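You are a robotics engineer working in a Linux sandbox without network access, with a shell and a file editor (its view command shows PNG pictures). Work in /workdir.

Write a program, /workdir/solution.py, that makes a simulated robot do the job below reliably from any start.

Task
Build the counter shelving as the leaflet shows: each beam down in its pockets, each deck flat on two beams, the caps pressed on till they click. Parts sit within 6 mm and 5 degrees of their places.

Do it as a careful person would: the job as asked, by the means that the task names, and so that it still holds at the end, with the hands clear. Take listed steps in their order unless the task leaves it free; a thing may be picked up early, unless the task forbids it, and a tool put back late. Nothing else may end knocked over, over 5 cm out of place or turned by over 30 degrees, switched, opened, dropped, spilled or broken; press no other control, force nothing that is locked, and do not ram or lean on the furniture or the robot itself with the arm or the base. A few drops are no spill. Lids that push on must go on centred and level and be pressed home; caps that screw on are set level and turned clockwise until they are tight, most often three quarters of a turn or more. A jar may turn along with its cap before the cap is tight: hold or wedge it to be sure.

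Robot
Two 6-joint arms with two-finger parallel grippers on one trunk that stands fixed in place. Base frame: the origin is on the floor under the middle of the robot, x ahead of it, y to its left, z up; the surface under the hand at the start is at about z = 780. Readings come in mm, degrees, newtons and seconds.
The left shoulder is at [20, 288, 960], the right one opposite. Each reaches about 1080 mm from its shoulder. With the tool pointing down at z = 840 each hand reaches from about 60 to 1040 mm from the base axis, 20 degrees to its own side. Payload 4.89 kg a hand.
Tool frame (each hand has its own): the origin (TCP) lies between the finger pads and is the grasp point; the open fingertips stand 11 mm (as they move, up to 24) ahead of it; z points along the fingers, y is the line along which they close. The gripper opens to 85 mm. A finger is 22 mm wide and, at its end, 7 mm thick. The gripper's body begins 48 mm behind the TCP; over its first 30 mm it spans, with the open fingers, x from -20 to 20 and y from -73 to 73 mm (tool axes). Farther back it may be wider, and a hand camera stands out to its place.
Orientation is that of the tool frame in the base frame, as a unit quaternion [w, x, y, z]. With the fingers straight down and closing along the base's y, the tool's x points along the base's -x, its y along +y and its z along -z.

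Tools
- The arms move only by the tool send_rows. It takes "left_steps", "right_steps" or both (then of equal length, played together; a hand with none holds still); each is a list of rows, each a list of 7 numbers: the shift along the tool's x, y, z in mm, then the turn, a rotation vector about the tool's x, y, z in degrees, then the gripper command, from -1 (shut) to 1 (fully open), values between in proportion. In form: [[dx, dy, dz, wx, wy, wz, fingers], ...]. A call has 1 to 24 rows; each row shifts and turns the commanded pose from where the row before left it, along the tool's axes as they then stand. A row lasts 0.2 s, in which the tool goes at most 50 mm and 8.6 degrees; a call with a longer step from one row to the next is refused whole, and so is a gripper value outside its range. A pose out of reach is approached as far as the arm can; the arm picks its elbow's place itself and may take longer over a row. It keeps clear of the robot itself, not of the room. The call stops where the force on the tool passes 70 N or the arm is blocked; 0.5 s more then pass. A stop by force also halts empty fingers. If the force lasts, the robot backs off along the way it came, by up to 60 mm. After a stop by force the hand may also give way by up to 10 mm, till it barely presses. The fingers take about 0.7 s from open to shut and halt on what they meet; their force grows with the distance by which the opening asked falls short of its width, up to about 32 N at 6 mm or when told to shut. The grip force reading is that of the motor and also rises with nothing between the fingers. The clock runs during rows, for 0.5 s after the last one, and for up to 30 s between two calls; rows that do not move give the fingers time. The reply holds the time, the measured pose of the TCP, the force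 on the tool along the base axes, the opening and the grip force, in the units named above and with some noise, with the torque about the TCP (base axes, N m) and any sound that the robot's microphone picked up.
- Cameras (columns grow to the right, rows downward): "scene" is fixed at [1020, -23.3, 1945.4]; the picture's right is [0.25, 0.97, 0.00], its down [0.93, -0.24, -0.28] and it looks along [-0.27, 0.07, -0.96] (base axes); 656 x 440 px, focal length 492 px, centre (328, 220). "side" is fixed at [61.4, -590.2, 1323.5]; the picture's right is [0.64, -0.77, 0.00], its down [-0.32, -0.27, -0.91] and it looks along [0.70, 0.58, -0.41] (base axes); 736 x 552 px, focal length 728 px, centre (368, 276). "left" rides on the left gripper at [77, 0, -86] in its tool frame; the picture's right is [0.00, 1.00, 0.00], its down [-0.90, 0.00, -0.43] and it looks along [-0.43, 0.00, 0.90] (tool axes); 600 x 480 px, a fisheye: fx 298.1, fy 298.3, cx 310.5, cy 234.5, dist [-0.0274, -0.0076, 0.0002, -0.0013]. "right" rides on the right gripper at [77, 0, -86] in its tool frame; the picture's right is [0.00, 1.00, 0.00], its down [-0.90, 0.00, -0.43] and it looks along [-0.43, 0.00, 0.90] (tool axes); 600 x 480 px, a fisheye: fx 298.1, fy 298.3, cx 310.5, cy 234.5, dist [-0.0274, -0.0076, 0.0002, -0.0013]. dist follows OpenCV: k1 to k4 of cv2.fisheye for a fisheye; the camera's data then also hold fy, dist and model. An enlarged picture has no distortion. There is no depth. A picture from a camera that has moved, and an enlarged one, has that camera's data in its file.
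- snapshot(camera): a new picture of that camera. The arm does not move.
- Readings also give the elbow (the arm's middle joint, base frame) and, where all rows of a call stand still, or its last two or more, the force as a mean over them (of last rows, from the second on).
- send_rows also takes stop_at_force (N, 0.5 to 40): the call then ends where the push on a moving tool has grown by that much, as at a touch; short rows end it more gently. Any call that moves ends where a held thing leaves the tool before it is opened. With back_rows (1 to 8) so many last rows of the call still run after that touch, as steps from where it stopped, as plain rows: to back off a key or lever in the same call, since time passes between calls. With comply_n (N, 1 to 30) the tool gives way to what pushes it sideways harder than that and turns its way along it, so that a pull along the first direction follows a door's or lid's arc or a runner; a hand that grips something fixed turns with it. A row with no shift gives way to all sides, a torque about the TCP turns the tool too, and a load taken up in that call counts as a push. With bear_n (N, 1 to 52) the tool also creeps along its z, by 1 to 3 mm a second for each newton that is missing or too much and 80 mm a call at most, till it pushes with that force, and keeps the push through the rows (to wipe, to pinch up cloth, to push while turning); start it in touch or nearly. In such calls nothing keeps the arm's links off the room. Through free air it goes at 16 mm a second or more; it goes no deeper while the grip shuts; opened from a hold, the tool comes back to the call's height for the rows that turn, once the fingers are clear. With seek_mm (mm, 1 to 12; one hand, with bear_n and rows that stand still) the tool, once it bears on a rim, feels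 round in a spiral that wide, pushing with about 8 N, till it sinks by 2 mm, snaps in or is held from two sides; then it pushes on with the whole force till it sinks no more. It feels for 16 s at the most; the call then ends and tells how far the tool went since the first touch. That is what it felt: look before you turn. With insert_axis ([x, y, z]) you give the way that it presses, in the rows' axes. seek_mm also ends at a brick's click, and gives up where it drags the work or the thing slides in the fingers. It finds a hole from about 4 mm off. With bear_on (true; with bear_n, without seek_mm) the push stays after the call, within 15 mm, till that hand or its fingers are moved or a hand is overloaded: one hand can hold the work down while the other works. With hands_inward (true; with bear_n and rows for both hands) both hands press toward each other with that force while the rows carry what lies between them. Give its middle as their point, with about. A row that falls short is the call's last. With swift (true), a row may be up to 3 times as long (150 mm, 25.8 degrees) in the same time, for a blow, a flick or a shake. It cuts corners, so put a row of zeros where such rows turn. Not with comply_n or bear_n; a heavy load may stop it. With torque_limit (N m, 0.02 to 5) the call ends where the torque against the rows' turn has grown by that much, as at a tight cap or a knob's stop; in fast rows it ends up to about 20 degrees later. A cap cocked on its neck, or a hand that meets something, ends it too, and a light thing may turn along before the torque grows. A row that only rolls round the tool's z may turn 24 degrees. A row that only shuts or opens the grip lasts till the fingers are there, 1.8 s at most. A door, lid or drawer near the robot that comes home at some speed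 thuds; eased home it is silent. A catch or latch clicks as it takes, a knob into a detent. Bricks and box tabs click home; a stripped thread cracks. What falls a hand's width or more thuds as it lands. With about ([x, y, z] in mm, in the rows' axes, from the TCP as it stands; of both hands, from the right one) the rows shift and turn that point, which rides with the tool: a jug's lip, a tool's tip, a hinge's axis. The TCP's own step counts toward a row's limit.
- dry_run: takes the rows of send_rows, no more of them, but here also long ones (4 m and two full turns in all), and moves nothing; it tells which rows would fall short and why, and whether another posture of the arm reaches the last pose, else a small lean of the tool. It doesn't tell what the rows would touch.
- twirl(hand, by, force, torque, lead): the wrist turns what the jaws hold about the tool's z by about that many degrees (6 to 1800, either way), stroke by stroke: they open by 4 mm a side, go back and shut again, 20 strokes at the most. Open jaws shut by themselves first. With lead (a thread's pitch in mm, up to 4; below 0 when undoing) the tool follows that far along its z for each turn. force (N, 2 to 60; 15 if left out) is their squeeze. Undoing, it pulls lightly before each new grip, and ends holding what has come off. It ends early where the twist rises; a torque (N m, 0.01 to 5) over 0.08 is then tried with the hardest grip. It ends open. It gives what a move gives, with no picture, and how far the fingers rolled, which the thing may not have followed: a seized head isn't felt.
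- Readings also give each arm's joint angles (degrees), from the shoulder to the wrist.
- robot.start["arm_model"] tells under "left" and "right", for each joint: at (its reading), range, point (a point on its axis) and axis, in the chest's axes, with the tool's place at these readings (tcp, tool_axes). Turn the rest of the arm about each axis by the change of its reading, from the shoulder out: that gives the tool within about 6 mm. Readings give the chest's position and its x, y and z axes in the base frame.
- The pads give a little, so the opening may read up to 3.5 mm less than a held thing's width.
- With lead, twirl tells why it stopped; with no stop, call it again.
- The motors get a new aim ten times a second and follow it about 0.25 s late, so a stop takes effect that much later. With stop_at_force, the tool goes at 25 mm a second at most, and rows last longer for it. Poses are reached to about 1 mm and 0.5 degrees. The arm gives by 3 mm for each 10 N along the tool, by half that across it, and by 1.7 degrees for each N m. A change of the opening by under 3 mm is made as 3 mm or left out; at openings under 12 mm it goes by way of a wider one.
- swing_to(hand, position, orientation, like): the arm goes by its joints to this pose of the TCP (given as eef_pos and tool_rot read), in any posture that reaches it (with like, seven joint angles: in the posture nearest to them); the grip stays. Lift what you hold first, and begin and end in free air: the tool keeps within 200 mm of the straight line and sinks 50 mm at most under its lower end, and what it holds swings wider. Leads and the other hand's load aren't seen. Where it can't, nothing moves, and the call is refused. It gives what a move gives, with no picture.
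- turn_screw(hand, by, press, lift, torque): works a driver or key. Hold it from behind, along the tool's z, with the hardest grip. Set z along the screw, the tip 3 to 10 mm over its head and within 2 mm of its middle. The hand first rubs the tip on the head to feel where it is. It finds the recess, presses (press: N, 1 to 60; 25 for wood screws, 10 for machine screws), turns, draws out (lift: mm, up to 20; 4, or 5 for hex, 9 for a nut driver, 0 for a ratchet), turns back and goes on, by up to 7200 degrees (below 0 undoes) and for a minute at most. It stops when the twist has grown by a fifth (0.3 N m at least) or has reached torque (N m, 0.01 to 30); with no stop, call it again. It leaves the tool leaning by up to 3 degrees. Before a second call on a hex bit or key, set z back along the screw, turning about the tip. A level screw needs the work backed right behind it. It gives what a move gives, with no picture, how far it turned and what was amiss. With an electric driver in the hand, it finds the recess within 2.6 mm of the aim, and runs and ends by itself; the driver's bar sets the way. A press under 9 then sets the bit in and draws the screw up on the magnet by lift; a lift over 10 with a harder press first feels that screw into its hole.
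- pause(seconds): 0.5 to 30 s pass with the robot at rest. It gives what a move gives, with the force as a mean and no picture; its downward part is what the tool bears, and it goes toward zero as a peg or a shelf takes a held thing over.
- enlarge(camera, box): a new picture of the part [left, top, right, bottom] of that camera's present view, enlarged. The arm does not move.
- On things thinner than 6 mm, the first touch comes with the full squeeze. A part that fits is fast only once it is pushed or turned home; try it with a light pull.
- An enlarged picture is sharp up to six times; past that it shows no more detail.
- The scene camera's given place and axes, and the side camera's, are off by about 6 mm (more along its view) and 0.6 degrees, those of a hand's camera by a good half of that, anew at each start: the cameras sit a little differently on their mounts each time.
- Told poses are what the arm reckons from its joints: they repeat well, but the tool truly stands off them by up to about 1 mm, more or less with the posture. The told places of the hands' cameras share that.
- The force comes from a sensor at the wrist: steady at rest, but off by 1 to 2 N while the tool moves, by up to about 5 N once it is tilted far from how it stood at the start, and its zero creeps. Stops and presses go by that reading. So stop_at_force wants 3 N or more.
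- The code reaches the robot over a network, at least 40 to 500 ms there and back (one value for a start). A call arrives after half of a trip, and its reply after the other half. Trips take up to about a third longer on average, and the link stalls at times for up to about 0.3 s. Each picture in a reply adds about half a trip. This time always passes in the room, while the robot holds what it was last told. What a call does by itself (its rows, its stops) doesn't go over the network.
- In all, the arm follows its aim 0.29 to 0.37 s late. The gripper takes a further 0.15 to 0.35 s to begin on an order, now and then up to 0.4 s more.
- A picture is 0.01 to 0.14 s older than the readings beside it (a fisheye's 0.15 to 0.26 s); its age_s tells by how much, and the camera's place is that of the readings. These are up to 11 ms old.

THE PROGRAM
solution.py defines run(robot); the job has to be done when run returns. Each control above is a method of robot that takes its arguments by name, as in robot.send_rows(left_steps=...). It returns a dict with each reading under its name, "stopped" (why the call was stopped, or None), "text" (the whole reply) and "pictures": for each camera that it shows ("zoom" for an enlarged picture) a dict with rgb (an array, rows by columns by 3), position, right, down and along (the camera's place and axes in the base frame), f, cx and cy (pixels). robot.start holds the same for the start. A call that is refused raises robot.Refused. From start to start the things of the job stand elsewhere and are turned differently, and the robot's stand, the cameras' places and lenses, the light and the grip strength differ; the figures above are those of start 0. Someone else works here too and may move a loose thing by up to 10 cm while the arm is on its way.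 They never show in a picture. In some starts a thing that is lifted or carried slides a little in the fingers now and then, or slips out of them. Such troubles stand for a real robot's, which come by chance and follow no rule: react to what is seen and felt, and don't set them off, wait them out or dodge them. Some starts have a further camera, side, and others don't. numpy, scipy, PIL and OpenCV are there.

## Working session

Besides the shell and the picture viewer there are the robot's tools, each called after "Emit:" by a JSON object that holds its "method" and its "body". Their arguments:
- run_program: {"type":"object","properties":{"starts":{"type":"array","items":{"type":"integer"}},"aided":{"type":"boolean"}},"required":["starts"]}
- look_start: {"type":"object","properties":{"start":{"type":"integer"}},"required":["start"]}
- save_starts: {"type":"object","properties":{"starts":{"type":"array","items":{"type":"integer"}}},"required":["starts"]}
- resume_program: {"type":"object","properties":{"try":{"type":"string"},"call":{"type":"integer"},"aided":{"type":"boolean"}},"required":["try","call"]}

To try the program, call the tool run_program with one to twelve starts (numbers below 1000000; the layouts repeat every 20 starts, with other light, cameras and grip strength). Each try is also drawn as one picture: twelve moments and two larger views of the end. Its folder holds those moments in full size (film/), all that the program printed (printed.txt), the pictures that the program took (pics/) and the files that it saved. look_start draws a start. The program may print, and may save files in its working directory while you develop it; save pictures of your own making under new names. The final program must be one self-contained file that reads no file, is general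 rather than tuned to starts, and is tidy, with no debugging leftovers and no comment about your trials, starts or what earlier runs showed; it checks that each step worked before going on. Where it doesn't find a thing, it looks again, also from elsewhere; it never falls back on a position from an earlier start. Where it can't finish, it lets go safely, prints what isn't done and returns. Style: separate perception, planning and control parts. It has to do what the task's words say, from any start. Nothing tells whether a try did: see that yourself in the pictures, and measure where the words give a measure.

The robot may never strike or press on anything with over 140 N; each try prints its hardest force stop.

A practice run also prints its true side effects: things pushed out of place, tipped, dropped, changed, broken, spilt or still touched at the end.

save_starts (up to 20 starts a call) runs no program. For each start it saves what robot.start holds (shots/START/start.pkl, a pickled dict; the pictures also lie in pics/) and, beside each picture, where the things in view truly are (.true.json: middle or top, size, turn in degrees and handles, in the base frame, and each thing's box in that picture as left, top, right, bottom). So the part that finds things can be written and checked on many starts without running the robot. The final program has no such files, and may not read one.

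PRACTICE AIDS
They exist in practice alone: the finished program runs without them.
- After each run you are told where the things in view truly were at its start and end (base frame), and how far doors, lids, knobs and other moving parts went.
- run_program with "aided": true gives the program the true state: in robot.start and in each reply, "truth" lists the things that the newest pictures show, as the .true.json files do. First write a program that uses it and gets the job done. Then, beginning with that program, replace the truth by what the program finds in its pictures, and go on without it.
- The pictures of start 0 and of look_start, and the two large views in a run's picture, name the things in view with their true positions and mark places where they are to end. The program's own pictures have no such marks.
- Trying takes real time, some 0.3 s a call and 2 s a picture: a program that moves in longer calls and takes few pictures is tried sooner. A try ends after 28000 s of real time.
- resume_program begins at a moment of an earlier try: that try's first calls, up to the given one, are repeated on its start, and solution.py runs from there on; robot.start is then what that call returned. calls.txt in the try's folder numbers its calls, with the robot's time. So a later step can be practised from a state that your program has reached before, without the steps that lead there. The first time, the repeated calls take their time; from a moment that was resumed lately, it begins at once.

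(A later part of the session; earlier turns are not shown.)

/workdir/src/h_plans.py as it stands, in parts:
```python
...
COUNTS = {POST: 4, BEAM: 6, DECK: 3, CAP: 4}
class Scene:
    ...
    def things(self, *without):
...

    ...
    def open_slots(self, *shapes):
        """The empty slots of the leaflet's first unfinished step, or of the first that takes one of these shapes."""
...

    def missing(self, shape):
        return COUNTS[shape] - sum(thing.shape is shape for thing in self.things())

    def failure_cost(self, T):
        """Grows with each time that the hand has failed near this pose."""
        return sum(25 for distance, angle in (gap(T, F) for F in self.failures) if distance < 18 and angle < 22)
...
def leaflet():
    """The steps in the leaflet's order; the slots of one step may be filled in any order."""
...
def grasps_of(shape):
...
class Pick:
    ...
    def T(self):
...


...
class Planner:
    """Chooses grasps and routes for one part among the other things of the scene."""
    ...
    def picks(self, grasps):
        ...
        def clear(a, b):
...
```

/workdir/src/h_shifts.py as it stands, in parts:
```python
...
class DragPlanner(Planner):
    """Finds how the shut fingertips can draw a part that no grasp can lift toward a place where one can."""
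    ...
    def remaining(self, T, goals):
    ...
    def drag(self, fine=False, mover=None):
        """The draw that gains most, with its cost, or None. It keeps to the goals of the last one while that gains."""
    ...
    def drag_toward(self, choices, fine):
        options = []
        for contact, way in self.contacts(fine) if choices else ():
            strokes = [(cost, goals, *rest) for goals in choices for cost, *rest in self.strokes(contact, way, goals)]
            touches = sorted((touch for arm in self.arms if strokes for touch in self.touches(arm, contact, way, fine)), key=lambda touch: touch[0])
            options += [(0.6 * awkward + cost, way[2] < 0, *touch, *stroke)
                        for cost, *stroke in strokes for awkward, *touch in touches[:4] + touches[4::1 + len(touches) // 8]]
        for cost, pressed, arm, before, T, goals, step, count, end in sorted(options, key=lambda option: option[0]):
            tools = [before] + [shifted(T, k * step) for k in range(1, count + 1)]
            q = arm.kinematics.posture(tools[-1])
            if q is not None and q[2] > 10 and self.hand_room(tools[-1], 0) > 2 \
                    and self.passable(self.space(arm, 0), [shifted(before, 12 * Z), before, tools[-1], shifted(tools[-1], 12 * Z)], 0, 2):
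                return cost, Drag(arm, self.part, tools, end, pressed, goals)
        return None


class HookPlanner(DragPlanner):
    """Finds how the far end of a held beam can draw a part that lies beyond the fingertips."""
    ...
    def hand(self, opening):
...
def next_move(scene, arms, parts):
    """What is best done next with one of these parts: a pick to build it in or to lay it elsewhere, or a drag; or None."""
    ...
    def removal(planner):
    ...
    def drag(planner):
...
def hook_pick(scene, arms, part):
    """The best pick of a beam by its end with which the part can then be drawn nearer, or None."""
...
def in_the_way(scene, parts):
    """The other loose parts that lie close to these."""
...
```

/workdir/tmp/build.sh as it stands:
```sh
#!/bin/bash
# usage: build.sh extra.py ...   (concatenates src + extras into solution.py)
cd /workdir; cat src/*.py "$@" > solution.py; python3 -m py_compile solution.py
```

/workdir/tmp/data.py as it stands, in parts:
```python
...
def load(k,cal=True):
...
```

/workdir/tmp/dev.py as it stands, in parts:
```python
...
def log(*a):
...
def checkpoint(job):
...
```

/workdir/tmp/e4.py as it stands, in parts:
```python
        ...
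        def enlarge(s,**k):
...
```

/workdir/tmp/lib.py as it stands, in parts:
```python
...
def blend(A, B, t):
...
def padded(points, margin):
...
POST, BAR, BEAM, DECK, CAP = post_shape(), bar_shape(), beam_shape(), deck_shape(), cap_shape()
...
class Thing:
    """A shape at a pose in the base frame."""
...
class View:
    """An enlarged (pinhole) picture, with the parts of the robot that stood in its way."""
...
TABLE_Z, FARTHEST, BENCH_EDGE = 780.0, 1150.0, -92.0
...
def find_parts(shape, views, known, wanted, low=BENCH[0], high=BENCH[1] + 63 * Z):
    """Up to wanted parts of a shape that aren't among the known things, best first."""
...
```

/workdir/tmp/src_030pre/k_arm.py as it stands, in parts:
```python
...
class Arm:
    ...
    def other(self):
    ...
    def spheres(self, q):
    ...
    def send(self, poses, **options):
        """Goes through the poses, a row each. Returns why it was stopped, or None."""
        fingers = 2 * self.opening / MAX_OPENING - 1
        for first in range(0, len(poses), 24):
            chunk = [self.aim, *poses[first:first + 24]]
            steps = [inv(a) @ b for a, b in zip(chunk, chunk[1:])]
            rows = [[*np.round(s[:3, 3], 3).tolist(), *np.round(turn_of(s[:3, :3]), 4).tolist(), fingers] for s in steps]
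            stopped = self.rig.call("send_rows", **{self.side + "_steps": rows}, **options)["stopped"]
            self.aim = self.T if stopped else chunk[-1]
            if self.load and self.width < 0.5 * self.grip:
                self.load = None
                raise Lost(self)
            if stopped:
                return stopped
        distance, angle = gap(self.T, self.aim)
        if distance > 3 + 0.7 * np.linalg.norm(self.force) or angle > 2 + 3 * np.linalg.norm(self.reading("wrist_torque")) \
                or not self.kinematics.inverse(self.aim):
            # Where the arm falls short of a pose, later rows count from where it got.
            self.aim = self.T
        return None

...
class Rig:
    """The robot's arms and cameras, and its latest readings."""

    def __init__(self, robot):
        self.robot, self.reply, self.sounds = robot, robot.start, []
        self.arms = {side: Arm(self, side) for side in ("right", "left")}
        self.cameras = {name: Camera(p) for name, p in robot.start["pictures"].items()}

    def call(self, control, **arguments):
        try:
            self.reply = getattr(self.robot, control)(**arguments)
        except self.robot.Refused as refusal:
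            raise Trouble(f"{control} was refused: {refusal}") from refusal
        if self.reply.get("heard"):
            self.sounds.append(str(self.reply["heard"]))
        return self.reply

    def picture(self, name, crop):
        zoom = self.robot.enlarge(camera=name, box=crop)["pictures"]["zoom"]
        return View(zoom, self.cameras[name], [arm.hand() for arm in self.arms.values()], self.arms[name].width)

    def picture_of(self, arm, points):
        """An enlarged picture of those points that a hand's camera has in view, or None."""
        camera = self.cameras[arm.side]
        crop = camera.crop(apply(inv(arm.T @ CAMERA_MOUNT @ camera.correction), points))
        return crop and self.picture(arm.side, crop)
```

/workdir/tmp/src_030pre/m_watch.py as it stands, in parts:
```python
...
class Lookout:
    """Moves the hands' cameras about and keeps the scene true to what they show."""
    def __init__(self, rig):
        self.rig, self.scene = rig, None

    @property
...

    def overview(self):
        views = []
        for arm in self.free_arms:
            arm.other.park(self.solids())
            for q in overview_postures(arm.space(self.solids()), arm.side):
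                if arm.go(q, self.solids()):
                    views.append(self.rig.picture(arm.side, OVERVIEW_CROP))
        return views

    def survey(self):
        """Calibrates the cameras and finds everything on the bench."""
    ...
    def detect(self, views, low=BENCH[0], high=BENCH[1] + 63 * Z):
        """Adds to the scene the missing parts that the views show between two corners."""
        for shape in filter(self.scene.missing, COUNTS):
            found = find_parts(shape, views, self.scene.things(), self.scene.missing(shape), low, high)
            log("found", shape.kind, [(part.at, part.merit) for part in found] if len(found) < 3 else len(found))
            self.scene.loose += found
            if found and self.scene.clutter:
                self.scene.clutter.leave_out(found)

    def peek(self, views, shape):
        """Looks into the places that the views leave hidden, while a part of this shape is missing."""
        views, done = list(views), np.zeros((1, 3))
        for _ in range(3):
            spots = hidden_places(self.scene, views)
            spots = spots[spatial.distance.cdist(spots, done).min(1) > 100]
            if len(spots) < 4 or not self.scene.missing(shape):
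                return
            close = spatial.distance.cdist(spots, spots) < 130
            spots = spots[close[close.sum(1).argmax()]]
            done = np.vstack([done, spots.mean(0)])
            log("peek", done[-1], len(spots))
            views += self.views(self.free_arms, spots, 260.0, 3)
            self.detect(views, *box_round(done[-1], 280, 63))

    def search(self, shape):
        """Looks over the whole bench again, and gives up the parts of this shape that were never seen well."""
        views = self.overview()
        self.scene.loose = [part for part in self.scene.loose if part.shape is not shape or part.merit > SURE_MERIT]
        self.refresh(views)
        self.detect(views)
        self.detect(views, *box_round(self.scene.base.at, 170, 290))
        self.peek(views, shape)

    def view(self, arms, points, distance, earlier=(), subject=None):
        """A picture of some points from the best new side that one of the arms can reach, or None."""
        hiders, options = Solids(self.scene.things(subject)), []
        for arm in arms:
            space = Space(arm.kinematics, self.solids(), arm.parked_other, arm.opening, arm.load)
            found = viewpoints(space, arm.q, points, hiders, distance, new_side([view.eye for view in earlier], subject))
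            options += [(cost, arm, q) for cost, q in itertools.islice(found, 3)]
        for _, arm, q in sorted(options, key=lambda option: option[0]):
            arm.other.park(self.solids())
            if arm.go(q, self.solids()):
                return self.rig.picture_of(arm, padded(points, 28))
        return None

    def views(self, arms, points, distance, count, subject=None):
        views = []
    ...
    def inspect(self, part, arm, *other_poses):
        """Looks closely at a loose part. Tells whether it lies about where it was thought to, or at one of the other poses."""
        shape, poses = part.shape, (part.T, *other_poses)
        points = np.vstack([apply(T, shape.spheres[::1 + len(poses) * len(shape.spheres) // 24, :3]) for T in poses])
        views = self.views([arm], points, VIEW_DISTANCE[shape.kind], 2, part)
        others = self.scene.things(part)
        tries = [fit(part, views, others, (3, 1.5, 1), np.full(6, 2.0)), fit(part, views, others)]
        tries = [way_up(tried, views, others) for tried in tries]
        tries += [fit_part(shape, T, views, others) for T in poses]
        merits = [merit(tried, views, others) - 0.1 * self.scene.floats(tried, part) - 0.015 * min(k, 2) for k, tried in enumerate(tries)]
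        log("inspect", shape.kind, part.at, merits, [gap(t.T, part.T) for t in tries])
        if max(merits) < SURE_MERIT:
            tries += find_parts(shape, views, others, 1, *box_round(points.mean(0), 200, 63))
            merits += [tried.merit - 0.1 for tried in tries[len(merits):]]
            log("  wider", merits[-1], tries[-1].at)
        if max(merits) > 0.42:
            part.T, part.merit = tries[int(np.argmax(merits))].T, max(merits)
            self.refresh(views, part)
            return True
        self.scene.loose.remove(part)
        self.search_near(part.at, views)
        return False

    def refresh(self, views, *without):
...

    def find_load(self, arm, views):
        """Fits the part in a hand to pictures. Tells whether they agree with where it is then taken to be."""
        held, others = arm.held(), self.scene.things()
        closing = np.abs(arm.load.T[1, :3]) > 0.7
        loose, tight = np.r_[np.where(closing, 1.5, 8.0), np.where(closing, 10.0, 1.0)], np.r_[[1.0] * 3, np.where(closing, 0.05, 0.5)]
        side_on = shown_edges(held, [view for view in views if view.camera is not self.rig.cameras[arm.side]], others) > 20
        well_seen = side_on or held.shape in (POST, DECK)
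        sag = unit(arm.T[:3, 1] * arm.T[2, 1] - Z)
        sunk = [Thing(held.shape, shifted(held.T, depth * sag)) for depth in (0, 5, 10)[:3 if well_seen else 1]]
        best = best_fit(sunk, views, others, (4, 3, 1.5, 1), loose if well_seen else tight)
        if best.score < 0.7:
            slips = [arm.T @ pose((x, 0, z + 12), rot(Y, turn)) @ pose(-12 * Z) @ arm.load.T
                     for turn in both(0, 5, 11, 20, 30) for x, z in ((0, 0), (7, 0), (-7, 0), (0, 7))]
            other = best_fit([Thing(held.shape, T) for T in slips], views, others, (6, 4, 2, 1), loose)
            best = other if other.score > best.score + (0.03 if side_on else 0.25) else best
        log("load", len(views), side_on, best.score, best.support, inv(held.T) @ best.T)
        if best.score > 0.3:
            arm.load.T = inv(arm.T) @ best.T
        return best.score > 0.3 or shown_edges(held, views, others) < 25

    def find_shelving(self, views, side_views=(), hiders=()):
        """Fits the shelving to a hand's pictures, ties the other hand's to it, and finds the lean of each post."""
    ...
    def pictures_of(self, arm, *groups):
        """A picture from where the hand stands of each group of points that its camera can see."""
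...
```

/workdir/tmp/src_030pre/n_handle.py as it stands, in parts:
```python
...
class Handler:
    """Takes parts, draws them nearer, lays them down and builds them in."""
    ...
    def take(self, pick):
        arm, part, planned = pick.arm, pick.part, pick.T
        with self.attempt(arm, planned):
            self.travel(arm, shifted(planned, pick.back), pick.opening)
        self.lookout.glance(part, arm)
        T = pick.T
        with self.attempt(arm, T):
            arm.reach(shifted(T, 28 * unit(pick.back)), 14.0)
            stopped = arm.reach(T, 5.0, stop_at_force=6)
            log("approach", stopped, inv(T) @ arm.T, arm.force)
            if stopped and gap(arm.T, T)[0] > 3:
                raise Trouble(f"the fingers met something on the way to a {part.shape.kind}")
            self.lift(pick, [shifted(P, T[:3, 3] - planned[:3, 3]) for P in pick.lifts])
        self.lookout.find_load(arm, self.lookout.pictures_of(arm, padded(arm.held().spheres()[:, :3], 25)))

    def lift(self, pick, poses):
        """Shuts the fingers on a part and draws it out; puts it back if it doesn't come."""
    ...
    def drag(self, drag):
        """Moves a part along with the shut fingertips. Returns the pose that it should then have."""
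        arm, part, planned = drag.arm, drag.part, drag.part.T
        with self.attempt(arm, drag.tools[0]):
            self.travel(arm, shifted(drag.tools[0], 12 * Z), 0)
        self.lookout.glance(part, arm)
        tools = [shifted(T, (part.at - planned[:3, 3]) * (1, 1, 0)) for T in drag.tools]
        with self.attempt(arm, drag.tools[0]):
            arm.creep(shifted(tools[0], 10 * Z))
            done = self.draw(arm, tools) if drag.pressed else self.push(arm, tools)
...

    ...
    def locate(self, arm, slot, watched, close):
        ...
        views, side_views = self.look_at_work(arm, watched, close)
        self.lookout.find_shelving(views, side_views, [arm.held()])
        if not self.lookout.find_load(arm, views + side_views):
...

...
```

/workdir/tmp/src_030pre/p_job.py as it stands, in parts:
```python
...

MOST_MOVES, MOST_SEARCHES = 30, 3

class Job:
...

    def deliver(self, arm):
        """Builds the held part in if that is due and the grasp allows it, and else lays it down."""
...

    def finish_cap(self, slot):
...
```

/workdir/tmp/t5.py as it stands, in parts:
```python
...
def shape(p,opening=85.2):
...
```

```bash
cd /workdir; cat src/f_find.py
```

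```text
# ---------------------------------------------------------------- perception: finding things

TABLE_Z, FARTHEST, BENCH_EDGE = 780.0, 1150.0, -92.0
BENCH = np.array([(520.0, -800.0, TABLE_Z), (1270.0, 800.0, TABLE_Z)])


def ramp(values, low, high):
    return np.clip((values - low) / (high - low), 0, 1)


# How well a pixel fits each surface, from its lightness, redness and blueness against the table's.
COLOURS = {
    "post": lambda light, red, blue: ramp(-light, 0.7, 1.15) * ramp(blue - red, 0.12, 0.27),
    "beam": lambda light, red, blue: ramp(-red, 0.26, 0.4),
    "cap": lambda light, red, blue: ramp(red, 0.32, 0.46),
    "white": lambda light, red, blue: ramp(light, -0.1, 0.2) * ramp(blue, 0.04, 0.1) * ramp(red, -0.2, -0.12),
    "mat": lambda light, red, blue: ramp(blue - red, 0.14, 0.22) * ramp(-light, -0.05, 0.1),
    "table": lambda light, red, blue: ramp(red - blue, -0.19, -0.13) * ramp(-red, -0.13, -0.09) * ramp(light, -1.9, -1.6),
}


def tone_of(colours):
    logs = np.log(colours)
    return np.stack([logs.mean(-1), logs[..., 0] - logs[..., 1], logs[..., 2] - logs[..., 1]], -1)


def grid_of(low, high, step):
    return np.stack(np.meshgrid(*(np.arange(a, b + 1e-6, s) for a, b, s in zip(low, high, step)), indexing="ij"), -1)


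def bench_tones(view):
    uv = view.project(grid_of(*BENCH, (12, 12, 1)).reshape(-1, 3))[0]
    uv = uv[view.contains(uv)]
    return tone_of(sample(view.blurred(1.5), uv)) if len(uv) else np.zeros((0, 3))


def learn_table_tone(views):
    """Finds each camera's colour of the table: the commonest among the warm ones on the bench."""
    for camera in {view.camera for view in views}:
        tones = np.vstack([bench_tones(view) for view in views if view.camera is camera])
        tones = tones[tones[:, 1] - tones[:, 2] > np.median(tones[:, 1] - tones[:, 2])]
        tone = np.median(tones, 0)
        for width in (0.08, 0.05, 0.04):
            tone = np.median(tones[np.abs(tones - tone)[:, 1:].max(1) < width], 0)
        camera.table_tone = tone


def colour_map(view, name):
    if name in view.layers:
        return view.layers[name]
    if "tones" not in view.layers:
        table = view.camera.table_tone.copy()
        tones = bench_tones(view)
        bare = tones[np.abs(tones - table)[:, 1:].max(1) < 0.04, 0]
        if len(bare) > 30:
            table[0] = np.clip(np.percentile(bare, 70), table[0] - 0.3, table[0] + 0.3)
        view.layers["tones"] = (tone_of(view.blurred(0.7)) - table).astype(np.float32)
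    fitting = COLOURS["white" if name == "deck" else name](*view.layers["tones"].transpose(2, 0, 1))
    if name in ("post", "deck"):
        # A post's keyholes count as post; of all that is white, only thin strips count as a deck's handle.
        size = (int((9 if name == "post" else 16) * view.f / max(view.eye[2] - TABLE_Z - 30, 100)) | 1) + 2
        kernel = cv2.getStructuringElement(cv2.MORPH_ELLIPSE, (size, size))
        fitting = cv2.morphologyEx(fitting, cv2.MORPH_CLOSE if name == "post" else cv2.MORPH_TOPHAT, kernel)
    view.layers[name] = fitting
    return view.layers[name]


class Evidence:
    """For each cell of a space, the share of the views that show a colour there, and their number."""

    def __init__(self, views, colour, low, high, step, hiders=()):
        self.low, self.step = np.array(low, float), np.array(step, float)
        self.cells = grid_of(low, high, step).astype(np.float32)
        total, self.count = np.zeros((2, *self.cells.shape[:3]), np.float32)
        for view in views:
            uv, depth = view.project(self.cells)
            inside = view.contains(uv) & (depth > 40)
            if inside.any():
                limit = np.where(cv2.dilate(view.covered(view.blockers), np.ones((7, 7), np.uint8)), 0, view.depths(hiders))
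                column, row = uv[inside].round().astype(int).T
                seen = depth[inside] < limit[row, column] - 1
                total[inside] += colour_map(view, colour)[row, column] * seen
                self.count[inside] += seen
        self.share = total / np.maximum(self.count, 1)

    def keep_thin(self, width):
        size = int(width / self.step[0]) | 1
        self.share -= ndimage.grey_opening(self.share, (size, size, 1))

    def scan(self, inside, outside, rotations, heights, least):
        """Yields the poses at which a template fits, best first. What a pose explains is not used again."""
        votes = ((self.share - 0.3) * np.minimum(self.count / 2, 1)).astype(np.float32)
        points = np.vstack([inside, outside])
        weights = np.r_[np.full(len(inside), 1 / len(inside)), np.full(len(outside), -1 / max(len(outside), 1))]
        pad = int(np.linalg.norm(points, axis=1).max() / self.step[0]) + 2
        votes = np.pad(votes.transpose(2, 0, 1), ((1, 1), (2 * pad, 2 * pad), (2 * pad, 2 * pad)))
        shown = np.argwhere(votes.max(0) > 0.25)
        if not len(shown):
            return
        (i0, j0), (i1, j1) = np.maximum(shown.min(0) - pad // 2, 2 * pad), shown.max(0) + pad // 2
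        options = list(itertools.product(rotations, heights))
        shifts = np.array([np.round((points @ R.T + (z - self.low[2]) * Z) / self.step) for R, z in options], int)
        shifts[..., 2] = np.clip(shifts[..., 2] + 1, 0, len(votes) - 1)
        best, which = np.full((i1 - i0, j1 - j0), -np.inf, np.float32), np.zeros((i1 - i0, j1 - j0), int)
        for n, shift in enumerate(shifts):
            score = np.zeros_like(best)
            for (i, j, k), weight in zip(shift, weights):
                cv2.scaleAdd(votes[k, i0 + i:i1 + i, j0 + j:j1 + j], weight, score, score)
            which[score > best] = n
            best = np.maximum(best, score)
        rows, columns = np.nonzero(best > least)
        cells = shifts[which[rows, columns]] + np.column_stack([rows + i0, columns + j0, 0 * rows])[:, None]
        while len(cells):
            scores = votes[cells[..., 2], cells[..., 0], cells[..., 1]] @ weights
            n = int(np.argmax(scores))
            if scores[n] < least:
                return
            R, z = options[which[rows[n], columns[n]]]
            yield pose((*(self.low[:2] + (np.array([rows[n] + i0, columns[n] + j0]) - 2 * pad) * self.step[:2]), z), R)
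            for i, j, k in cells[n, :len(inside)]:
                near = votes[max(k - 4, 0):k + 5, i - 3:i + 4, j - 3:j + 4]
                near[:] = np.minimum(near, 0)


def turns(first, last, step, then=np.eye(3)):
    return [rot(Z, angle) @ then for angle in np.arange(first, last + 1e-6, step)]


def sheet(x, y, step, R=np.eye(3)):
    return grid_of((x[0], y[0], 0), (x[1], y[1], 0), (step, step, 1)).reshape(-1, 3) @ R.T


def frame(half_x, half_y, step):
    points = sheet((-half_x, half_x), (-half_y, half_y), step)
    return points[(np.abs(points[:, :2]) > (half_x - step / 2, half_y - step / 2)).any(1)]


NOTHING = np.zeros((0, 3))
LEVEL = np.array([30.0, 30.0, 10.0, 0.02, 0.02, 10.0])


def first_fitting(poses, shape, views, others, reaches, slack, least, tries=4):
    found = (fit(Thing(shape, T), views, others, reaches, slack) for T in itertools.islice(poses, tries))
    return next((thing for thing in found if thing.score > least), None)


def find_stand(views):
    """The leaflet's stand, upright or toppled onto its back."""
    evidence = Evidence(views, "white", BENCH[0] + 5 * Z, BENCH[1] + 290 * Z, (10, 10, 10))
    panel = sheet((20, 280), (-190, 190), 63.3, STAND_FOLD)
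    beside = np.vstack([sheet((20, 280), (y, y), 32, STAND_FOLD) for y in (-232, 232)] + [sheet((325, 325), (-190, 190), 63, STAND_FOLD)])
    plate, beside_plate = sheet((15, 175), (-190, 190), 53.3), np.vstack([sheet((15, 175), (y, y), 20) for y in (-232, 232)])
    guesses = [*itertools.islice(evidence.scan(panel, beside, turns(-30, 30, 3), [TABLE_Z + 4], 0.1), 1),
               *itertools.islice(evidence.scan(np.vstack([plate, panel[:21]]), beside_plate, turns(-30, 30, 3, rot(Y, 87)),
                                               [TABLE_Z + 195], 0.1), 1)]
    guesses = [Thing(STAND, shifted(T, back * X)) for T in guesses for back in (-30, -15, 0, 15)]
    stand = best_fit(guesses, views, reaches=(20, 15, 8, 4, 2)) if guesses else None
    return stand if stand and stand.score > 0.35 else None


def find_tray(views, hiders):
    top = TABLE_Z + MAT_THICKNESS
    evidence = Evidence(views, "mat", BENCH[0] + 8 * Z, BENCH[1] + 8 * Z, (5, 5, 5), hiders)
    inside = np.vstack([sheet((-50, 265), (y, y), 35) for y in (-428, -230, 230, 428)] + [sheet((x, x), (-420, 420), 60) for x in (-52, 76)])
    outside = np.vstack([sheet((-50, 265), (y, y), 35) for y in (-453, 453)] + [sheet((-75, -75), (-420, 420), 60)]
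                        + [sheet((290, 290), (y, y + 180), 45) for y in (-420, 240)])
    return first_fitting(evidence.scan(inside, outside, turns(-20, 20, 1), [top], 0.2), TRAY, views, hiders, (8, 5, 3, 1.5), LEVEL, 0.25)


def find_base(views, others, near):
    """The base plate with its sockets, looked for outward from a pose."""
    shifts = sorted(sheet((-100, 100), (-100, 100), 12.5), key=np.linalg.norm)
    poses = (near @ pose(shift, rot(Z, angle)) for shift in shifts for angle in (0, -6, 6))
    return first_fitting(poses, BASE, views, others, (8, 5, 3, 1.5, 1), LEVEL, 0.42, None)


def rod(axis, half_length, step):
    return np.linspace(-half_length, half_length, 1 + round(2 * half_length / step))[:, None] * axis


LYING_POST = np.column_stack([Y, Z, X])


def part_places(shape, views, hiders, low, high):
    """Yields rough poses of such parts between two corners, likeliest first."""
    heights = np.arange(low[2] + 7, high[2] + 1, 7.0)
    evidence = Evidence(views, shape.kind, (*low[:2], low[2] + 7), (*high[:2], high[2] + 14), (4, 4, 7), hiders)
    evidence.keep_thin(24 if shape is DECK else 56)
    if shape is POST:
        tall = Evidence(views, shape.kind, (*low[:2], low[2] + 40), (*high[:2], low[2] + 240), (4, 4, 25), hiders)
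        tall.keep_thin(56)
        yield from (shifted(T, -11 * Z) for T in tall.scan(rod(Z, 87.5, 25), NOTHING, [np.eye(3)], [low[2] + 140], 0.35))
        slants = [R for slope in (0, -6, 6, -13, 13) for R in turns(0, 177, 3, rot(Y, slope) @ LYING_POST)]
        yield from evidence.scan(rod(Z, 120, 10), NOTHING, slants, heights[:-1], 0.07)
    elif shape is BEAM:
        slants = [R for slope in (0, -7, 7) for R in turns(0, 177, 3, rot(Y, slope))]
        yield from evidence.scan(rod(X, 92, 9), NOTHING, slants, heights[:-1], 0.15)
    elif shape is DECK:
        yield from (shifted(T, -28 * Z) for T in evidence.scan(rod(Y, 32, 6), NOTHING, turns(0, 176, 4), heights[2:], 0.15))
    else:
        yield from evidence.scan(grid_of((-6, -6, -4), (6, 6, 4), (6, 6, 8)).reshape(-1, 3), NOTHING, [np.eye(3)], heights[:-1], 0.25)


def fit_part(shape, T, views, others):
    """Fits a part from a rough pose, trying each way up that it may lie."""
    if shape is POST:
        bars = [fit(Thing(BAR, T @ pose(rotation=rot(Z, roll))), views, others, (10, 6, 3, 1.5)) for roll in (0, 45, 90, 135)]
        bars.sort(key=lambda bar: -bar.score)
        rolls = [bars[0].T, bars[1].T, bars[0].T @ pose(rotation=rot(Z, 90))]
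        tries = [slid(Thing(POST, T @ pose(rotation=rot(Y, flip))), views, others, Z, np.arange(-54, 55, 2.0))
                 for T in rolls for flip in (0, 180)]
        guesses = [thing for _, thing in sorted(tries, key=lambda pair: -pair[0])[:3]]
        return best_fit(guesses, views, others, (4, 3, 1.5, 1))
    if shape is BEAM:
        beam = best_fit([Thing(BEAM, T @ pose(rotation=rot(X, roll))) for roll in (0, 45, 90, 135)], views, others, (7, 4, 2))
        tries = [slid(Thing(BEAM, beam.T @ pose(rotation=rot(X, flip))), views, others, X, np.arange(-40, 41, 2.0)) for flip in (0, 180)]
        return way_up(best_fit([thing for _, thing in tries], views, others, (3, 1.5, 1)), views, others)
    if shape is DECK:
        return best_fit([Thing(DECK, shifted(T, up * Z)) for up in (-6, 0, 6)], views, others, (7, 4, 2, 1))
    lyings = [R for lying in (np.eye(3), rot(X, 90), rot(Y, 90)) for R in turns(0, 150, 30, lying)]
    cap = best_fit([Thing(CAP, pose(T[:3, 3], R)) for R in lyings], views, others, (7, 4, 2, 1))
    return way_up(cap, views, others)


def cap_marks(cap, view):
    """How clearly a view shows the seam under a cap's roof, and its dark opening, where this pose has them."""
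    def light(y, z):
        return math.log(sample(view.blurred(0.7), view.project(apply(cap.T, rod(X, 8, 2) + (0, y, z)))[0]).mean())

    sight = unit(apply(inv(cap.T), view.eye))
    side, level = math.copysign(10, sight[1]), CAP_HEIGHT / 2 - CAP_ROOF
    seam = max(min(light(side, z - 1.7), light(side, z + 1.7)) - light(side, z) for z in level + np.linspace(-1.5, 1.5, 9))
    opening = min(light(-8.5, -9), light(8.5, -9)) - min(light(y, -9) for y in (-4, 0, 4))
    return (abs(sight[1]) > 0.35) * abs(sight[1]) * np.clip(seam - 0.025, -0.025, 0.06) \
        + (sight[2] < -0.35) * abs(sight[2]) * np.clip(0.3 * (opening - 0.2), -0.04, 0.06)


def notch_marks(beam, view, others):
    """How much more of the beam's colour a view shows along its tabs' lower edges than in the notches above them."""
    total, flipped = 0.0, Thing(BEAM, beam.T @ pose(rotation=rot(X, 180)))
    for end in (-92, 92):
        notch, edge = (apply(T, rod(X, 4, 2) + (end, 0, 9.7)) for T in (beam.T, flipped.T))
        points = np.vstack([notch, edge])
        uv = view.project(points)[0]
        open_behind = all(np.isinf(Solids([thing]).entry(view.eye, spot - view.eye)).all() for thing, spot in ((beam, notch), (flipped, edge)))
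        if open_behind and view.contains(uv).all() and not Solids([*others, *view.blockers]).hide(view.eye, points).any():
            in_notch, on_edge = sample(colour_map(view, "beam"), uv).reshape(2, -1).mean(1)
            total += on_edge - in_notch
    return total


def way_up(part, views, others):
    """Tells a part's top from its other sides, where its outline alone doesn't."""
    if part.shape is BEAM:
        tries = [fit(Thing(BEAM, part.T @ pose(rotation=rot(X, roll))), views, others, (2, 1.5, 1)) for roll in (0, 180)]
        return max(tries, key=lambda beam: beam.score + 0.2 * (beam.T[2, 2] > 0.9) + 0.05 * sum(notch_marks(beam, view, others) for view in views))
    return cap_way_up(part, views, others) if part.shape is CAP else part


def cap_way_up(cap, views, others):
    """Tells which of a cap's four long faces is its top. It stands upright unless its marks show otherwise."""
    clear = [view for view in views if view.contains(view.project(cap.corners())[0]).all()
             and not Solids([*others, *view.blockers]).hide(view.eye, cap.at[None] + 6 * Z).any()]
    tries = [Thing(CAP, cap.T @ pose(rotation=rot(X, roll))) for roll in (0, 90, 180, 270)]
    marks, best = max(((sum(cap_marks(tried, view) for view in clear), tried) for tried in tries), key=lambda pair: pair[0])
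    guesses = [best] if marks > 0.025 or best.T[2, 2] > 0.8 else [Thing(CAP, pose(cap.at, R)) for R in turns(0, 165, 15)]
    return best_fit(guesses, views, others, (5, 3, 1.5, 1))


def colour_share(thing, views, others):
    """How much of a thing's visible body has its colour, where no other part of its kind accounts for that."""
    body = thing.shape.spheres[thing.shape.coloured, :3]
    points, shares = apply(thing.T, body[::1 + len(body) // 40]), []
    alike = Solids([other for other in others if other.shape is thing.shape])
    for view in views:
        uv = view.project(points)[0]
        shown = view.contains(uv)
        if shown.any():
            shown &= ~Solids([*others, *view.blockers]).hide(view.eye, points) & np.isinf(alike.entry(view.eye, points - view.eye, -3))
            shares.extend(sample(colour_map(view, thing.shape.kind), uv[shown]) if shown.any() else ())
    return float(np.sum(shares) / (len(shares) + 2))


def can_lie(part, others, slack=0.0):
    """Whether a part is on the bench and not inside other things, given that its pose is off by up to slack."""
    if part.at[0] > FARTHEST or part.corners()[:, 2].min() < TABLE_Z - 9 - slack:
        return False
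    if any(other.shape is TRAY and apply(inv(other.T), part.at)[0] < BENCH_EDGE - 8 - slack for other in others):
        return False
    spheres = part.spheres()
    return np.mean(Solids(others).gaps(spheres) < -0.5 * spheres[:, 3] - 1 - slack) <= 0.3


def merit(part, views, others):
    """Rates a fitted part by its edges and colour; zero where it can't lie."""
    if part.support < 20 or not can_lie(part, others):
        return 0.0
    return part.score * min(1.0, colour_share(part, views, others) + 0.25)


LEAST_MERIT, SURE_MERIT = 0.36, 0.55


def find_parts(shape, views, known, wanted, low=BENCH[0], high=BENCH[1] + 63 * Z):
    """Up to wanted parts of a shape that aren't among the known things, best first."""
    hiders = [thing for thing in known if thing.shape is STAND]
    places = part_places(shape, views, hiders, low, np.minimum(high, (FARTHEST + 100, 1e4, 1e4)))
    found, doubtful = [], []
    places = (T for T in itertools.islice(places, 80) if can_lie(Thing(shape, T), known + found, 6.0))
    for T in itertools.islice(places, 2 * wanted + (20 if shape is DECK else 5)):
        part = fit_part(shape, T, views, known + found)
        part.merit = merit(part, views, known + found)
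        (found if part.merit > SURE_MERIT else doubtful).append(part)
        if len(found) == wanted:
            return found
    while doubtful and len(found) < wanted:
        part = max(doubtful, key=lambda part: merit(part, views, known + found))
        doubtful.remove(part)
        part = fit_part(shape, part.T, views, known + found)
        part.merit = merit(part, views, known + found)
        if part.merit < LEAST_MERIT:
            break
        found.append(part)
    return found


class Clutter:
    """Everything else on the bench, as the space that no view shows to be empty."""

    STEP, LOW, HIGH = 8.0, np.array([480.0, -900.0, TABLE_Z + 8]), np.array([1400.0, 900.0, TABLE_Z + 360])

    def __init__(self, views, known, tray):
        cells = grid_of(self.LOW, self.HIGH, [self.STEP] * 3).astype(np.float32)
        empty, full = np.zeros((2, *cells.shape[:3]), np.int8)
        for view in views:
            uv, depth = view.project(cells)
            inside = view.contains(uv) & (depth > 40)
            column, row = uv[inside].round().astype(int).T
            pixels = grid_of((0, 0), view.size - 1, (1, 1)).transpose(1, 0, 2)
            ground = apply(inv(tray.T), view.on_level(pixels.reshape(-1, 2), TABLE_Z))[:, 0].reshape(pixels.shape[:2])
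            limit = view.depths(known)
            bare = (cv2.blur(colour_map(view, "table"), (5, 5)) > 0.6) | (ground < BENCH_EDGE + 10) | (limit < 1e4)
            limit[cv2.dilate(view.covered(view.blockers), np.ones((13, 13), np.uint8)) > 0] = 0
            seen = depth[inside] < limit[row, column]
            empty[inside] += seen & bare[row, column]
            full[inside] += seen & ~bare[row, column]
            view.layers.clear()
        local = apply(inv(tray.T), cells)
        beyond = (cells[..., 0] > FARTHEST) | (np.abs(local[..., 1]) > 700) & (local[..., 0] > BENCH_EDGE)
        taken = np.where(empty + full > 0, full > 2 * empty, beyond) & ((local[..., 0] > 280) | (np.abs(local[..., 1]) > 445))
        taken &= np.cumsum(empty > 1 + full, axis=2) < 2
        self.taken = ndimage.binary_opening(taken, np.ones((2, 2, 2))) & (local[..., 0] > BENCH_EDGE)
        self.leave_out(known)

    def leave_out(self, things):
        """Clears what these things account for: the space in the stand, and the low patches that parts and their shadows leave."""
        index = np.argwhere(self.taken[:int((FARTHEST - self.LOW[0]) / self.STEP)])
        cells = self.LOW + index * self.STEP
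        for stand in (thing for thing in things if thing.shape is STAND):
            planes = spatial.ConvexHull(np.vstack([stand.corners(), stand.corners() * (1, 1, 0)])).equations
            self.taken[tuple(index[(cells @ planes[:, :3].T + planes[:, 3]).max(1) < self.STEP].T)] = False
        parts, labels = Solids([thing for thing in things if thing.shape.kind in COLOURS]), ndimage.label(self.taken)[0]
        for label, patch in enumerate(ndimage.find_objects(labels), 1):
            cells = self.LOW + (np.argwhere(labels[patch] == label) + [axis.start for axis in patch]) * self.STEP
            low, cells = cells[:, 2].max() < TABLE_Z + 45, cells[::1 + len(cells) // 100]
            if low and np.mean(parts.gaps(np.c_[cells, np.zeros(len(cells))]) < 25) > 0.5:
                self.taken[labels == label] = False
        self.distance = (ndimage.distance_transform_edt(~self.taken) * self.STEP - self.STEP / 2).astype(np.float32)

    def gaps(self, spheres):
        index = (spheres[:, :3] - self.LOW) / self.STEP
        cell = np.clip(index.round().astype(int), 0, np.array(self.distance.shape) - 1)
        outside = np.linalg.norm(index - cell, axis=1) * self.STEP
        return np.hypot(self.distance[tuple(cell.T)], np.maximum(outside - self.STEP, 0)) - spheres[:, 3]

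    def clearance(self, spheres):
        return float(self.gaps(spheres).min())
```

```bash
cd /workdir; python3 - <<'E'
def edit(p,*pairs):
    s=open(p).read()
    for a,b in pairs:
        assert s.count(a)==1,(p,a,s.count(a))
        s=s.replace(a,b)
    open(p,'w').write(s)
edit('src/h_plans.py',('''    def missing(self, shape):
        return COUNTS[shape] - sum(thing.shape is shape for thing in self.things())

''',''))
edit('src/h_shifts.py',('''        for cost, pressed, arm, before, T, goals, step, count, end in sorted(options, key=lambda option: option[0]):
''','''        for cost, pressed, arm, before, T, goals, step, count, end in sorted(options, key=lambda option: option[0]):
            # At the limit of reach, what is pushed farther off can't be fetched back.
            if fine and not pressed and step @ (T[:3, 3] - arm.shoulder) > 0 and self.remaining(end, goals) > 60:
                continue
'''))
edit('src/k_arm.py',('''            self.aim = self.T if stopped else chunk[-1]
''','''            self.aim = self.T if stopped else chunk[-1]
            if "thud" in str(self.rig.reply.get("heard")):
                self.rig.stirred.append(chunk[len(chunk) // 2][:3, 3])
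'''),
('''    """The robot's arms and cameras, and its latest readings."""

    def __init__(self, robot):
        self.robot, self.reply, self.sounds = robot, robot.start, []
''','''    """The robot's arms and cameras, its latest readings, and the places where it may have moved things unseen."""

    def __init__(self, robot):
        self.robot, self.reply, self.sounds, self.stirred = robot, robot.start, [], []
'''),
('''    def picture(self, name, crop):
        zoom = self.robot.enlarge(camera=name, box=crop)["pictures"]["zoom"]
        return View(zoom, self.cameras[name], [arm.hand() for arm in self.arms.values()], self.arms[name].width)
''','''    def loads(self):
        return [arm.held() for arm in self.arms.values() if arm.load]

    def picture(self, name, crop):
        zoom = self.robot.enlarge(camera=name, box=crop)["pictures"]["zoom"]
        return View(zoom, self.cameras[name], [arm.hand() for arm in self.arms.values()] + self.loads(), self.arms[name].width)
'''))
edit('src/m_watch.py',('''        self.rig, self.scene = rig, None
''','''        self.rig, self.scene, self.unseen = rig, None, dict(COUNTS)
'''),
('''    def overview(self):
''','''    def missing(self, shape):
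        return max(COUNTS[shape] - sum(thing.shape is shape for thing in self.scene.things() + self.rig.loads()), 0)

    def overview(self):
'''),
('''        for shape in filter(self.scene.missing, COUNTS):
            found = find_parts(shape, views, self.scene.things(), self.scene.missing(shape), low, high)
''','''        for shape in filter(self.missing, COUNTS):
            found = find_parts(shape, views, self.scene.things(), self.missing(shape), low, high)
'''),
('''            self.scene.loose += found
''','''            self.scene.loose += found
            self.unseen[shape] = min(self.unseen[shape], self.missing(shape))
'''),
("not self.scene.missing(shape):","not self.missing(shape):"),
('''        self.peek(views, shape)

''','''        self.peek(views, shape)
        self.unseen[shape] = self.missing(shape)

    def catch_up(self, shape):
        """Looks again where things may have been moved unseen, and all over if a part of this shape has gone."""
        places = [place[:2] for place in self.rig.stirred]
        for k, place in enumerate(places):
            if all(math.dist(place, other) > 130 for other in places[:k]):
                log("stirred", place)
                self.search_near(np.r_[place, TABLE_Z])
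        if self.missing(shape) > self.unseen[shape]:
            log("one has gone")
            self.search(shape)
        self.rig.stirred.clear()

'''),
('''                    self.scene.loose.remove(part)

    def search_near''','''                    self.scene.loose.remove(part)
                    self.rig.stirred.append(part.at)

    def search_near'''),
('''    def find_load(self, arm, views):
        """Fits the part in a hand to pictures. Tells whether they agree with where it is then taken to be."""
        held, others = arm.held(), self.scene.things()
''','''    def find_load(self, arm, views=None):
        """Fits the part in a hand to pictures. Tells whether they agree with where it is then taken to be."""
        held, others = arm.held(), self.scene.things()
        if views is None:
            views = self.pictures_of(arm, padded(held.spheres()[:, :3], 25))
        for view in views:
            view.blockers = [blocker for blocker in view.blockers if blocker.shape is not held.shape]
'''))
edit('src/n_handle.py',
('''        self.lookout.find_load(arm, self.lookout.pictures_of(arm, padded(arm.held().spheres()[:, :3], 25)))

''','''        self.lookout.find_load(arm)

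'''),
('''            self.lookout.find_load(arm, self.lookout.pictures_of(arm, padded(arm.held().spheres()[:, :3], 25)))
''','''            self.lookout.find_load(arm)
'''),
("self.lookout.find_shelving(views, side_views, [arm.held()])","self.lookout.find_shelving(views, side_views)"),
('''        """Moves a part along with the shut fingertips. Returns the pose that it should then have."""
        arm, part, planned = drag.arm, drag.part, drag.part.T
''','''        """Moves a part along with the shut fingertips or a held beam. Returns the pose that it should then have."""
        arm, part, planned = drag.arm, drag.part, drag.part.T
'''))
s=open('src/p_job.py').read()
a=s.index('MOST_MOVES'); b=s.index('    def deliver(self')
s=s[:a]+'''MOST_MOVES, MOST_SEARCHES, MOST_DRAGS, MOST_HOOKINGS = 40, 3, 7, 4


class Job:
    """Works through the leaflet. Each move is chosen from the scene as it then is, so that a failed one is made good."""

    def __init__(self, rig):
        self.rig, self.arms = rig, list(rig.arms.values())
        self.lookout = Lookout(rig)
        self.handler = Handler(rig, self.lookout)
        self.inspected, self.far_part = [], None
        self.insertions = self.searches = self.drags = 0

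    @property
    def scene(self):
        return self.lookout.scene

    def build(self):
        """Makes moves till the shelving is done, or till they no longer lead anywhere."""
        moves, built = 0, 0
        while moves < MOST_MOVES and self.searches <= MOST_SEARCHES and self.undone():
            try:
                self.move()
            except Trouble as trouble:
                log("TROUBLE", trouble)
                self.inspected = []
            moves += 1
            if self.scene and len(self.scene.built) > built:
                built = len(self.scene.built)
                moves = self.searches = self.drags = 0
            checkpoint(self)

    def undone(self):
        slots = [slot for step in leaflet() for slot in step]
        return [slot for slot in slots if not self.scene or slot not in self.scene.built or slot in self.scene.unclicked]

    def move(self):
        if not self.scene:
            self.searches += 1
            return self.lookout.survey()
        if not self.scene.open_slots():
            return self.finish_cap(self.scene.unclicked[0])
        arm = next((arm for arm in self.arms if arm.load), None)
        try:
            if not arm:
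                return self.fetch(self.scene.open_slots()[0].shape)
            return self.hook(arm) if self.far_part else self.deliver(arm)
        except Lost as lost:
            log("LOST", lost.place)
            self.lookout.search_near(lost.place)
            raise

    def fetch(self, shape):
        """Takes a part of this shape, or does what brings one nearer to being taken."""
        self.far_part = None
        self.lookout.catch_up(shape)
        parts = [part for part in self.scene.loose if part.shape is shape]
        move = next_move(self.scene, self.arms, parts) or next_move(self.scene, self.arms, in_the_way(self.scene, parts))
        if move and move.part not in self.inspected:
            if not self.lookout.inspect(move.part, move.arm):
                return
            self.inspected.append(move.part)
            again = next_move(self.scene, self.arms, [move.part])
            if type(again) is not type(move) or again.cost > move.cost + 15:
                return
            move = again
        if not move:
            self.try_harder(shape, parts)
        elif isinstance(move, Pick) or self.drags < MOST_DRAGS or not self.take_hook(move.part):
            self.carry_out(move)

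    def try_harder(self, shape, parts):
        """Where no plain move is in sight: looks closely at the known parts, stretches for them, then looks for others."""
        part = next((part for part in parts if part not in self.inspected), None)
        if part:
            self.inspected.append(part)
            return self.lookout.inspect(part, min(self.arms, key=lambda arm: np.linalg.norm(arm.shoulder - part.at)))
        for part in parts:
            plan = self.drags < MOST_DRAGS and DragPlanner(self.scene, part, self.arms).drag(True)
            if plan:
                self.drags += 1
                return self.carry_out(plan[1])
        if not any(map(self.take_hook, parts)):
            self.searches += 1
            self.scene.failures.clear()
            self.lookout.search(shape)

    def carry_out(self, move):
        part, before = move.part, move.part.T
        self.inspected, self.insertions = [], 0
        log("MOVE", type(move).__name__, part.shape.kind, before, move.arm.side, move.cost, *([move.grasp.T] if isinstance(move, Pick) else [move.end, move.pressed, move.tools[0][:3, 3]]))
        passed = [Thing(part.shape, blend(before, move.end, t)) for t in np.linspace(0, 1, 8) if isinstance(move, Drag)]
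        self.rig.stirred += [other.at for other in in_the_way(self.scene, [part, *passed]) if other.shape is POST]
        try:
            if isinstance(move, Pick):
                return self.handler.take(move)
            self.drags += 1
            part.T = self.handler.drag(move)
        except Trouble:
            self.rig.stirred.append(before[:3, 3])
            raise
        if self.lookout.inspect(part, move.arm, before):
            self.inspected.append(part)

    def take_hook(self, part):
        """Sets about taking a beam with which to draw a part nearer. Tells whether there is a way."""
        self.drags, pick = 0, hook_pick(self.scene, self.arms, part)
        log("HOOK PICK", pick and pick.grasp.held)
        if pick and self.lookout.inspect(pick.part, pick.arm):
            planner = Planner(self.scene, pick.part, [pick.arm])
            for again in filter(planner.complete, planner.picks([pick.grasp])):
                self.far_part = part
                self.carry_out(again)
        return bool(pick)

    def hook(self, arm):
        """Draws the far part nearer with the held beam, till it can be lifted or the beam helps no more."""
        planner = DragPlanner(self.scene, self.far_part, self.arms)
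        wanted = self.far_part in self.scene.loose and self.drags < MOST_HOOKINGS and not planner.removal(grasps_of(planner.part.shape))
        if self.drags:
            self.lookout.find_load(arm)
        plan = wanted and planner.drag(True, HookPlanner(self.scene, self.far_part, arm, arm.load.T))
        if plan:
            return self.carry_out(plan[1])
        self.far_part, self.drags = None, 0

'''+s[b:]
open('src/p_job.py','w').write(s)
E
cd tmp; ./build.sh tmp/dev.py; export OMP_NUM_THREADS=1; timeout 560 python3 w10.py
```

```text
== 7 [1010   46  787] az-117 el0 roll0
  fine press right c48 n14 tool az72 p35 y [0.18 0.55 0.82] tip [991. -42. 800.] step [   0. -210.    0.] q [  2.  78.  34. 138.  40.  33.] room 7.8 80s
  PICK

== 19 [976  20 787] az-84 el0 roll0
  fine press right c136 n7 tool az79 p35 y [0.11 0.56 0.82] tip [1003.  -87.  801.] step [   0. -105.    0.] q [ -1.  82.  21. 117.  36.  17.] room 5.7 111s
  coarse press right c0 n9 tool az61 p38 y [ 0.92 -0.33  0.2 ] tip [ 993. -154.  804.] step [  35. -130.    0.] q [ -4.  69.  51. 149.  45. 113.] room 8.8 7s
  coarse push right c0 n3 tool az-39 p52 y [-0.46 -0.88  0.16] tip [1061. -332.  792.] step [-51. -13.   0.] q [   4.   79.   24.  133.  115. -158.] room 10.0 4s
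  PICK

== ('029_start117', 303) [1006   79  789] az151 el1 roll0
  fine press right c129 n13 tool az68 p35 y [ 0.75 -0.57 -0.35] tip [988.  77. 806.] step [   0. -195.    0.] q [ 11.  87.  16. 140.  46. 163.] room 10.0 73s
  coarse press right c0 n5 tool az97 p52 y [0.93 0.32 0.16] tip [896. -76. 805.] step [19. 72.  0.] q [  3.  66.  40. 104.  52.  70.] room 5.4 5s
  coarse press right c0 n11 tool az1 p38 y [-0.14 -0.97 -0.2 ] tip [1096. -120.  804.] step [-117. -117.    0.] q [  11.   87.   17.  155.   98. -159.] room 10.0 4s
  coarse press right c0 n7 tool az39 p38 y [ 0.73 -0.65  0.2 ] tip [921. -40. 807.] step [101.  27.   0.] q [  9.  61.  71. 181.  67. 146.] room 10.0 6s
```

```bash
cd /workdir; tmp/build.sh tmp/dev.py; rm -rf tmp/src_030; cp -r src tmp/src_030; python3 -m pyflakes solution.py 2>/dev/null | head; cat tmp/sum.sh
```

```text
#!/bin/bash
# usage: sum.sh RUNDIR  : short account of a run
grep -e MOVE -e TROUBLE -e LOST -e STAGE -e found -e peek -e gone -e reply /workdir/runs/$1/log.txt | grep -v -e 'stopped: .*by more than' | sed -e 's/\.[0-9]* / /g' -e 's/\.[0-9]*\]/]/g' -e 's/ p[0-9]* t[0-9]*//' | cut -c1-${2:-120}; grep CHECKP /workdir/runs/$1/log.txt | tail -1
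```

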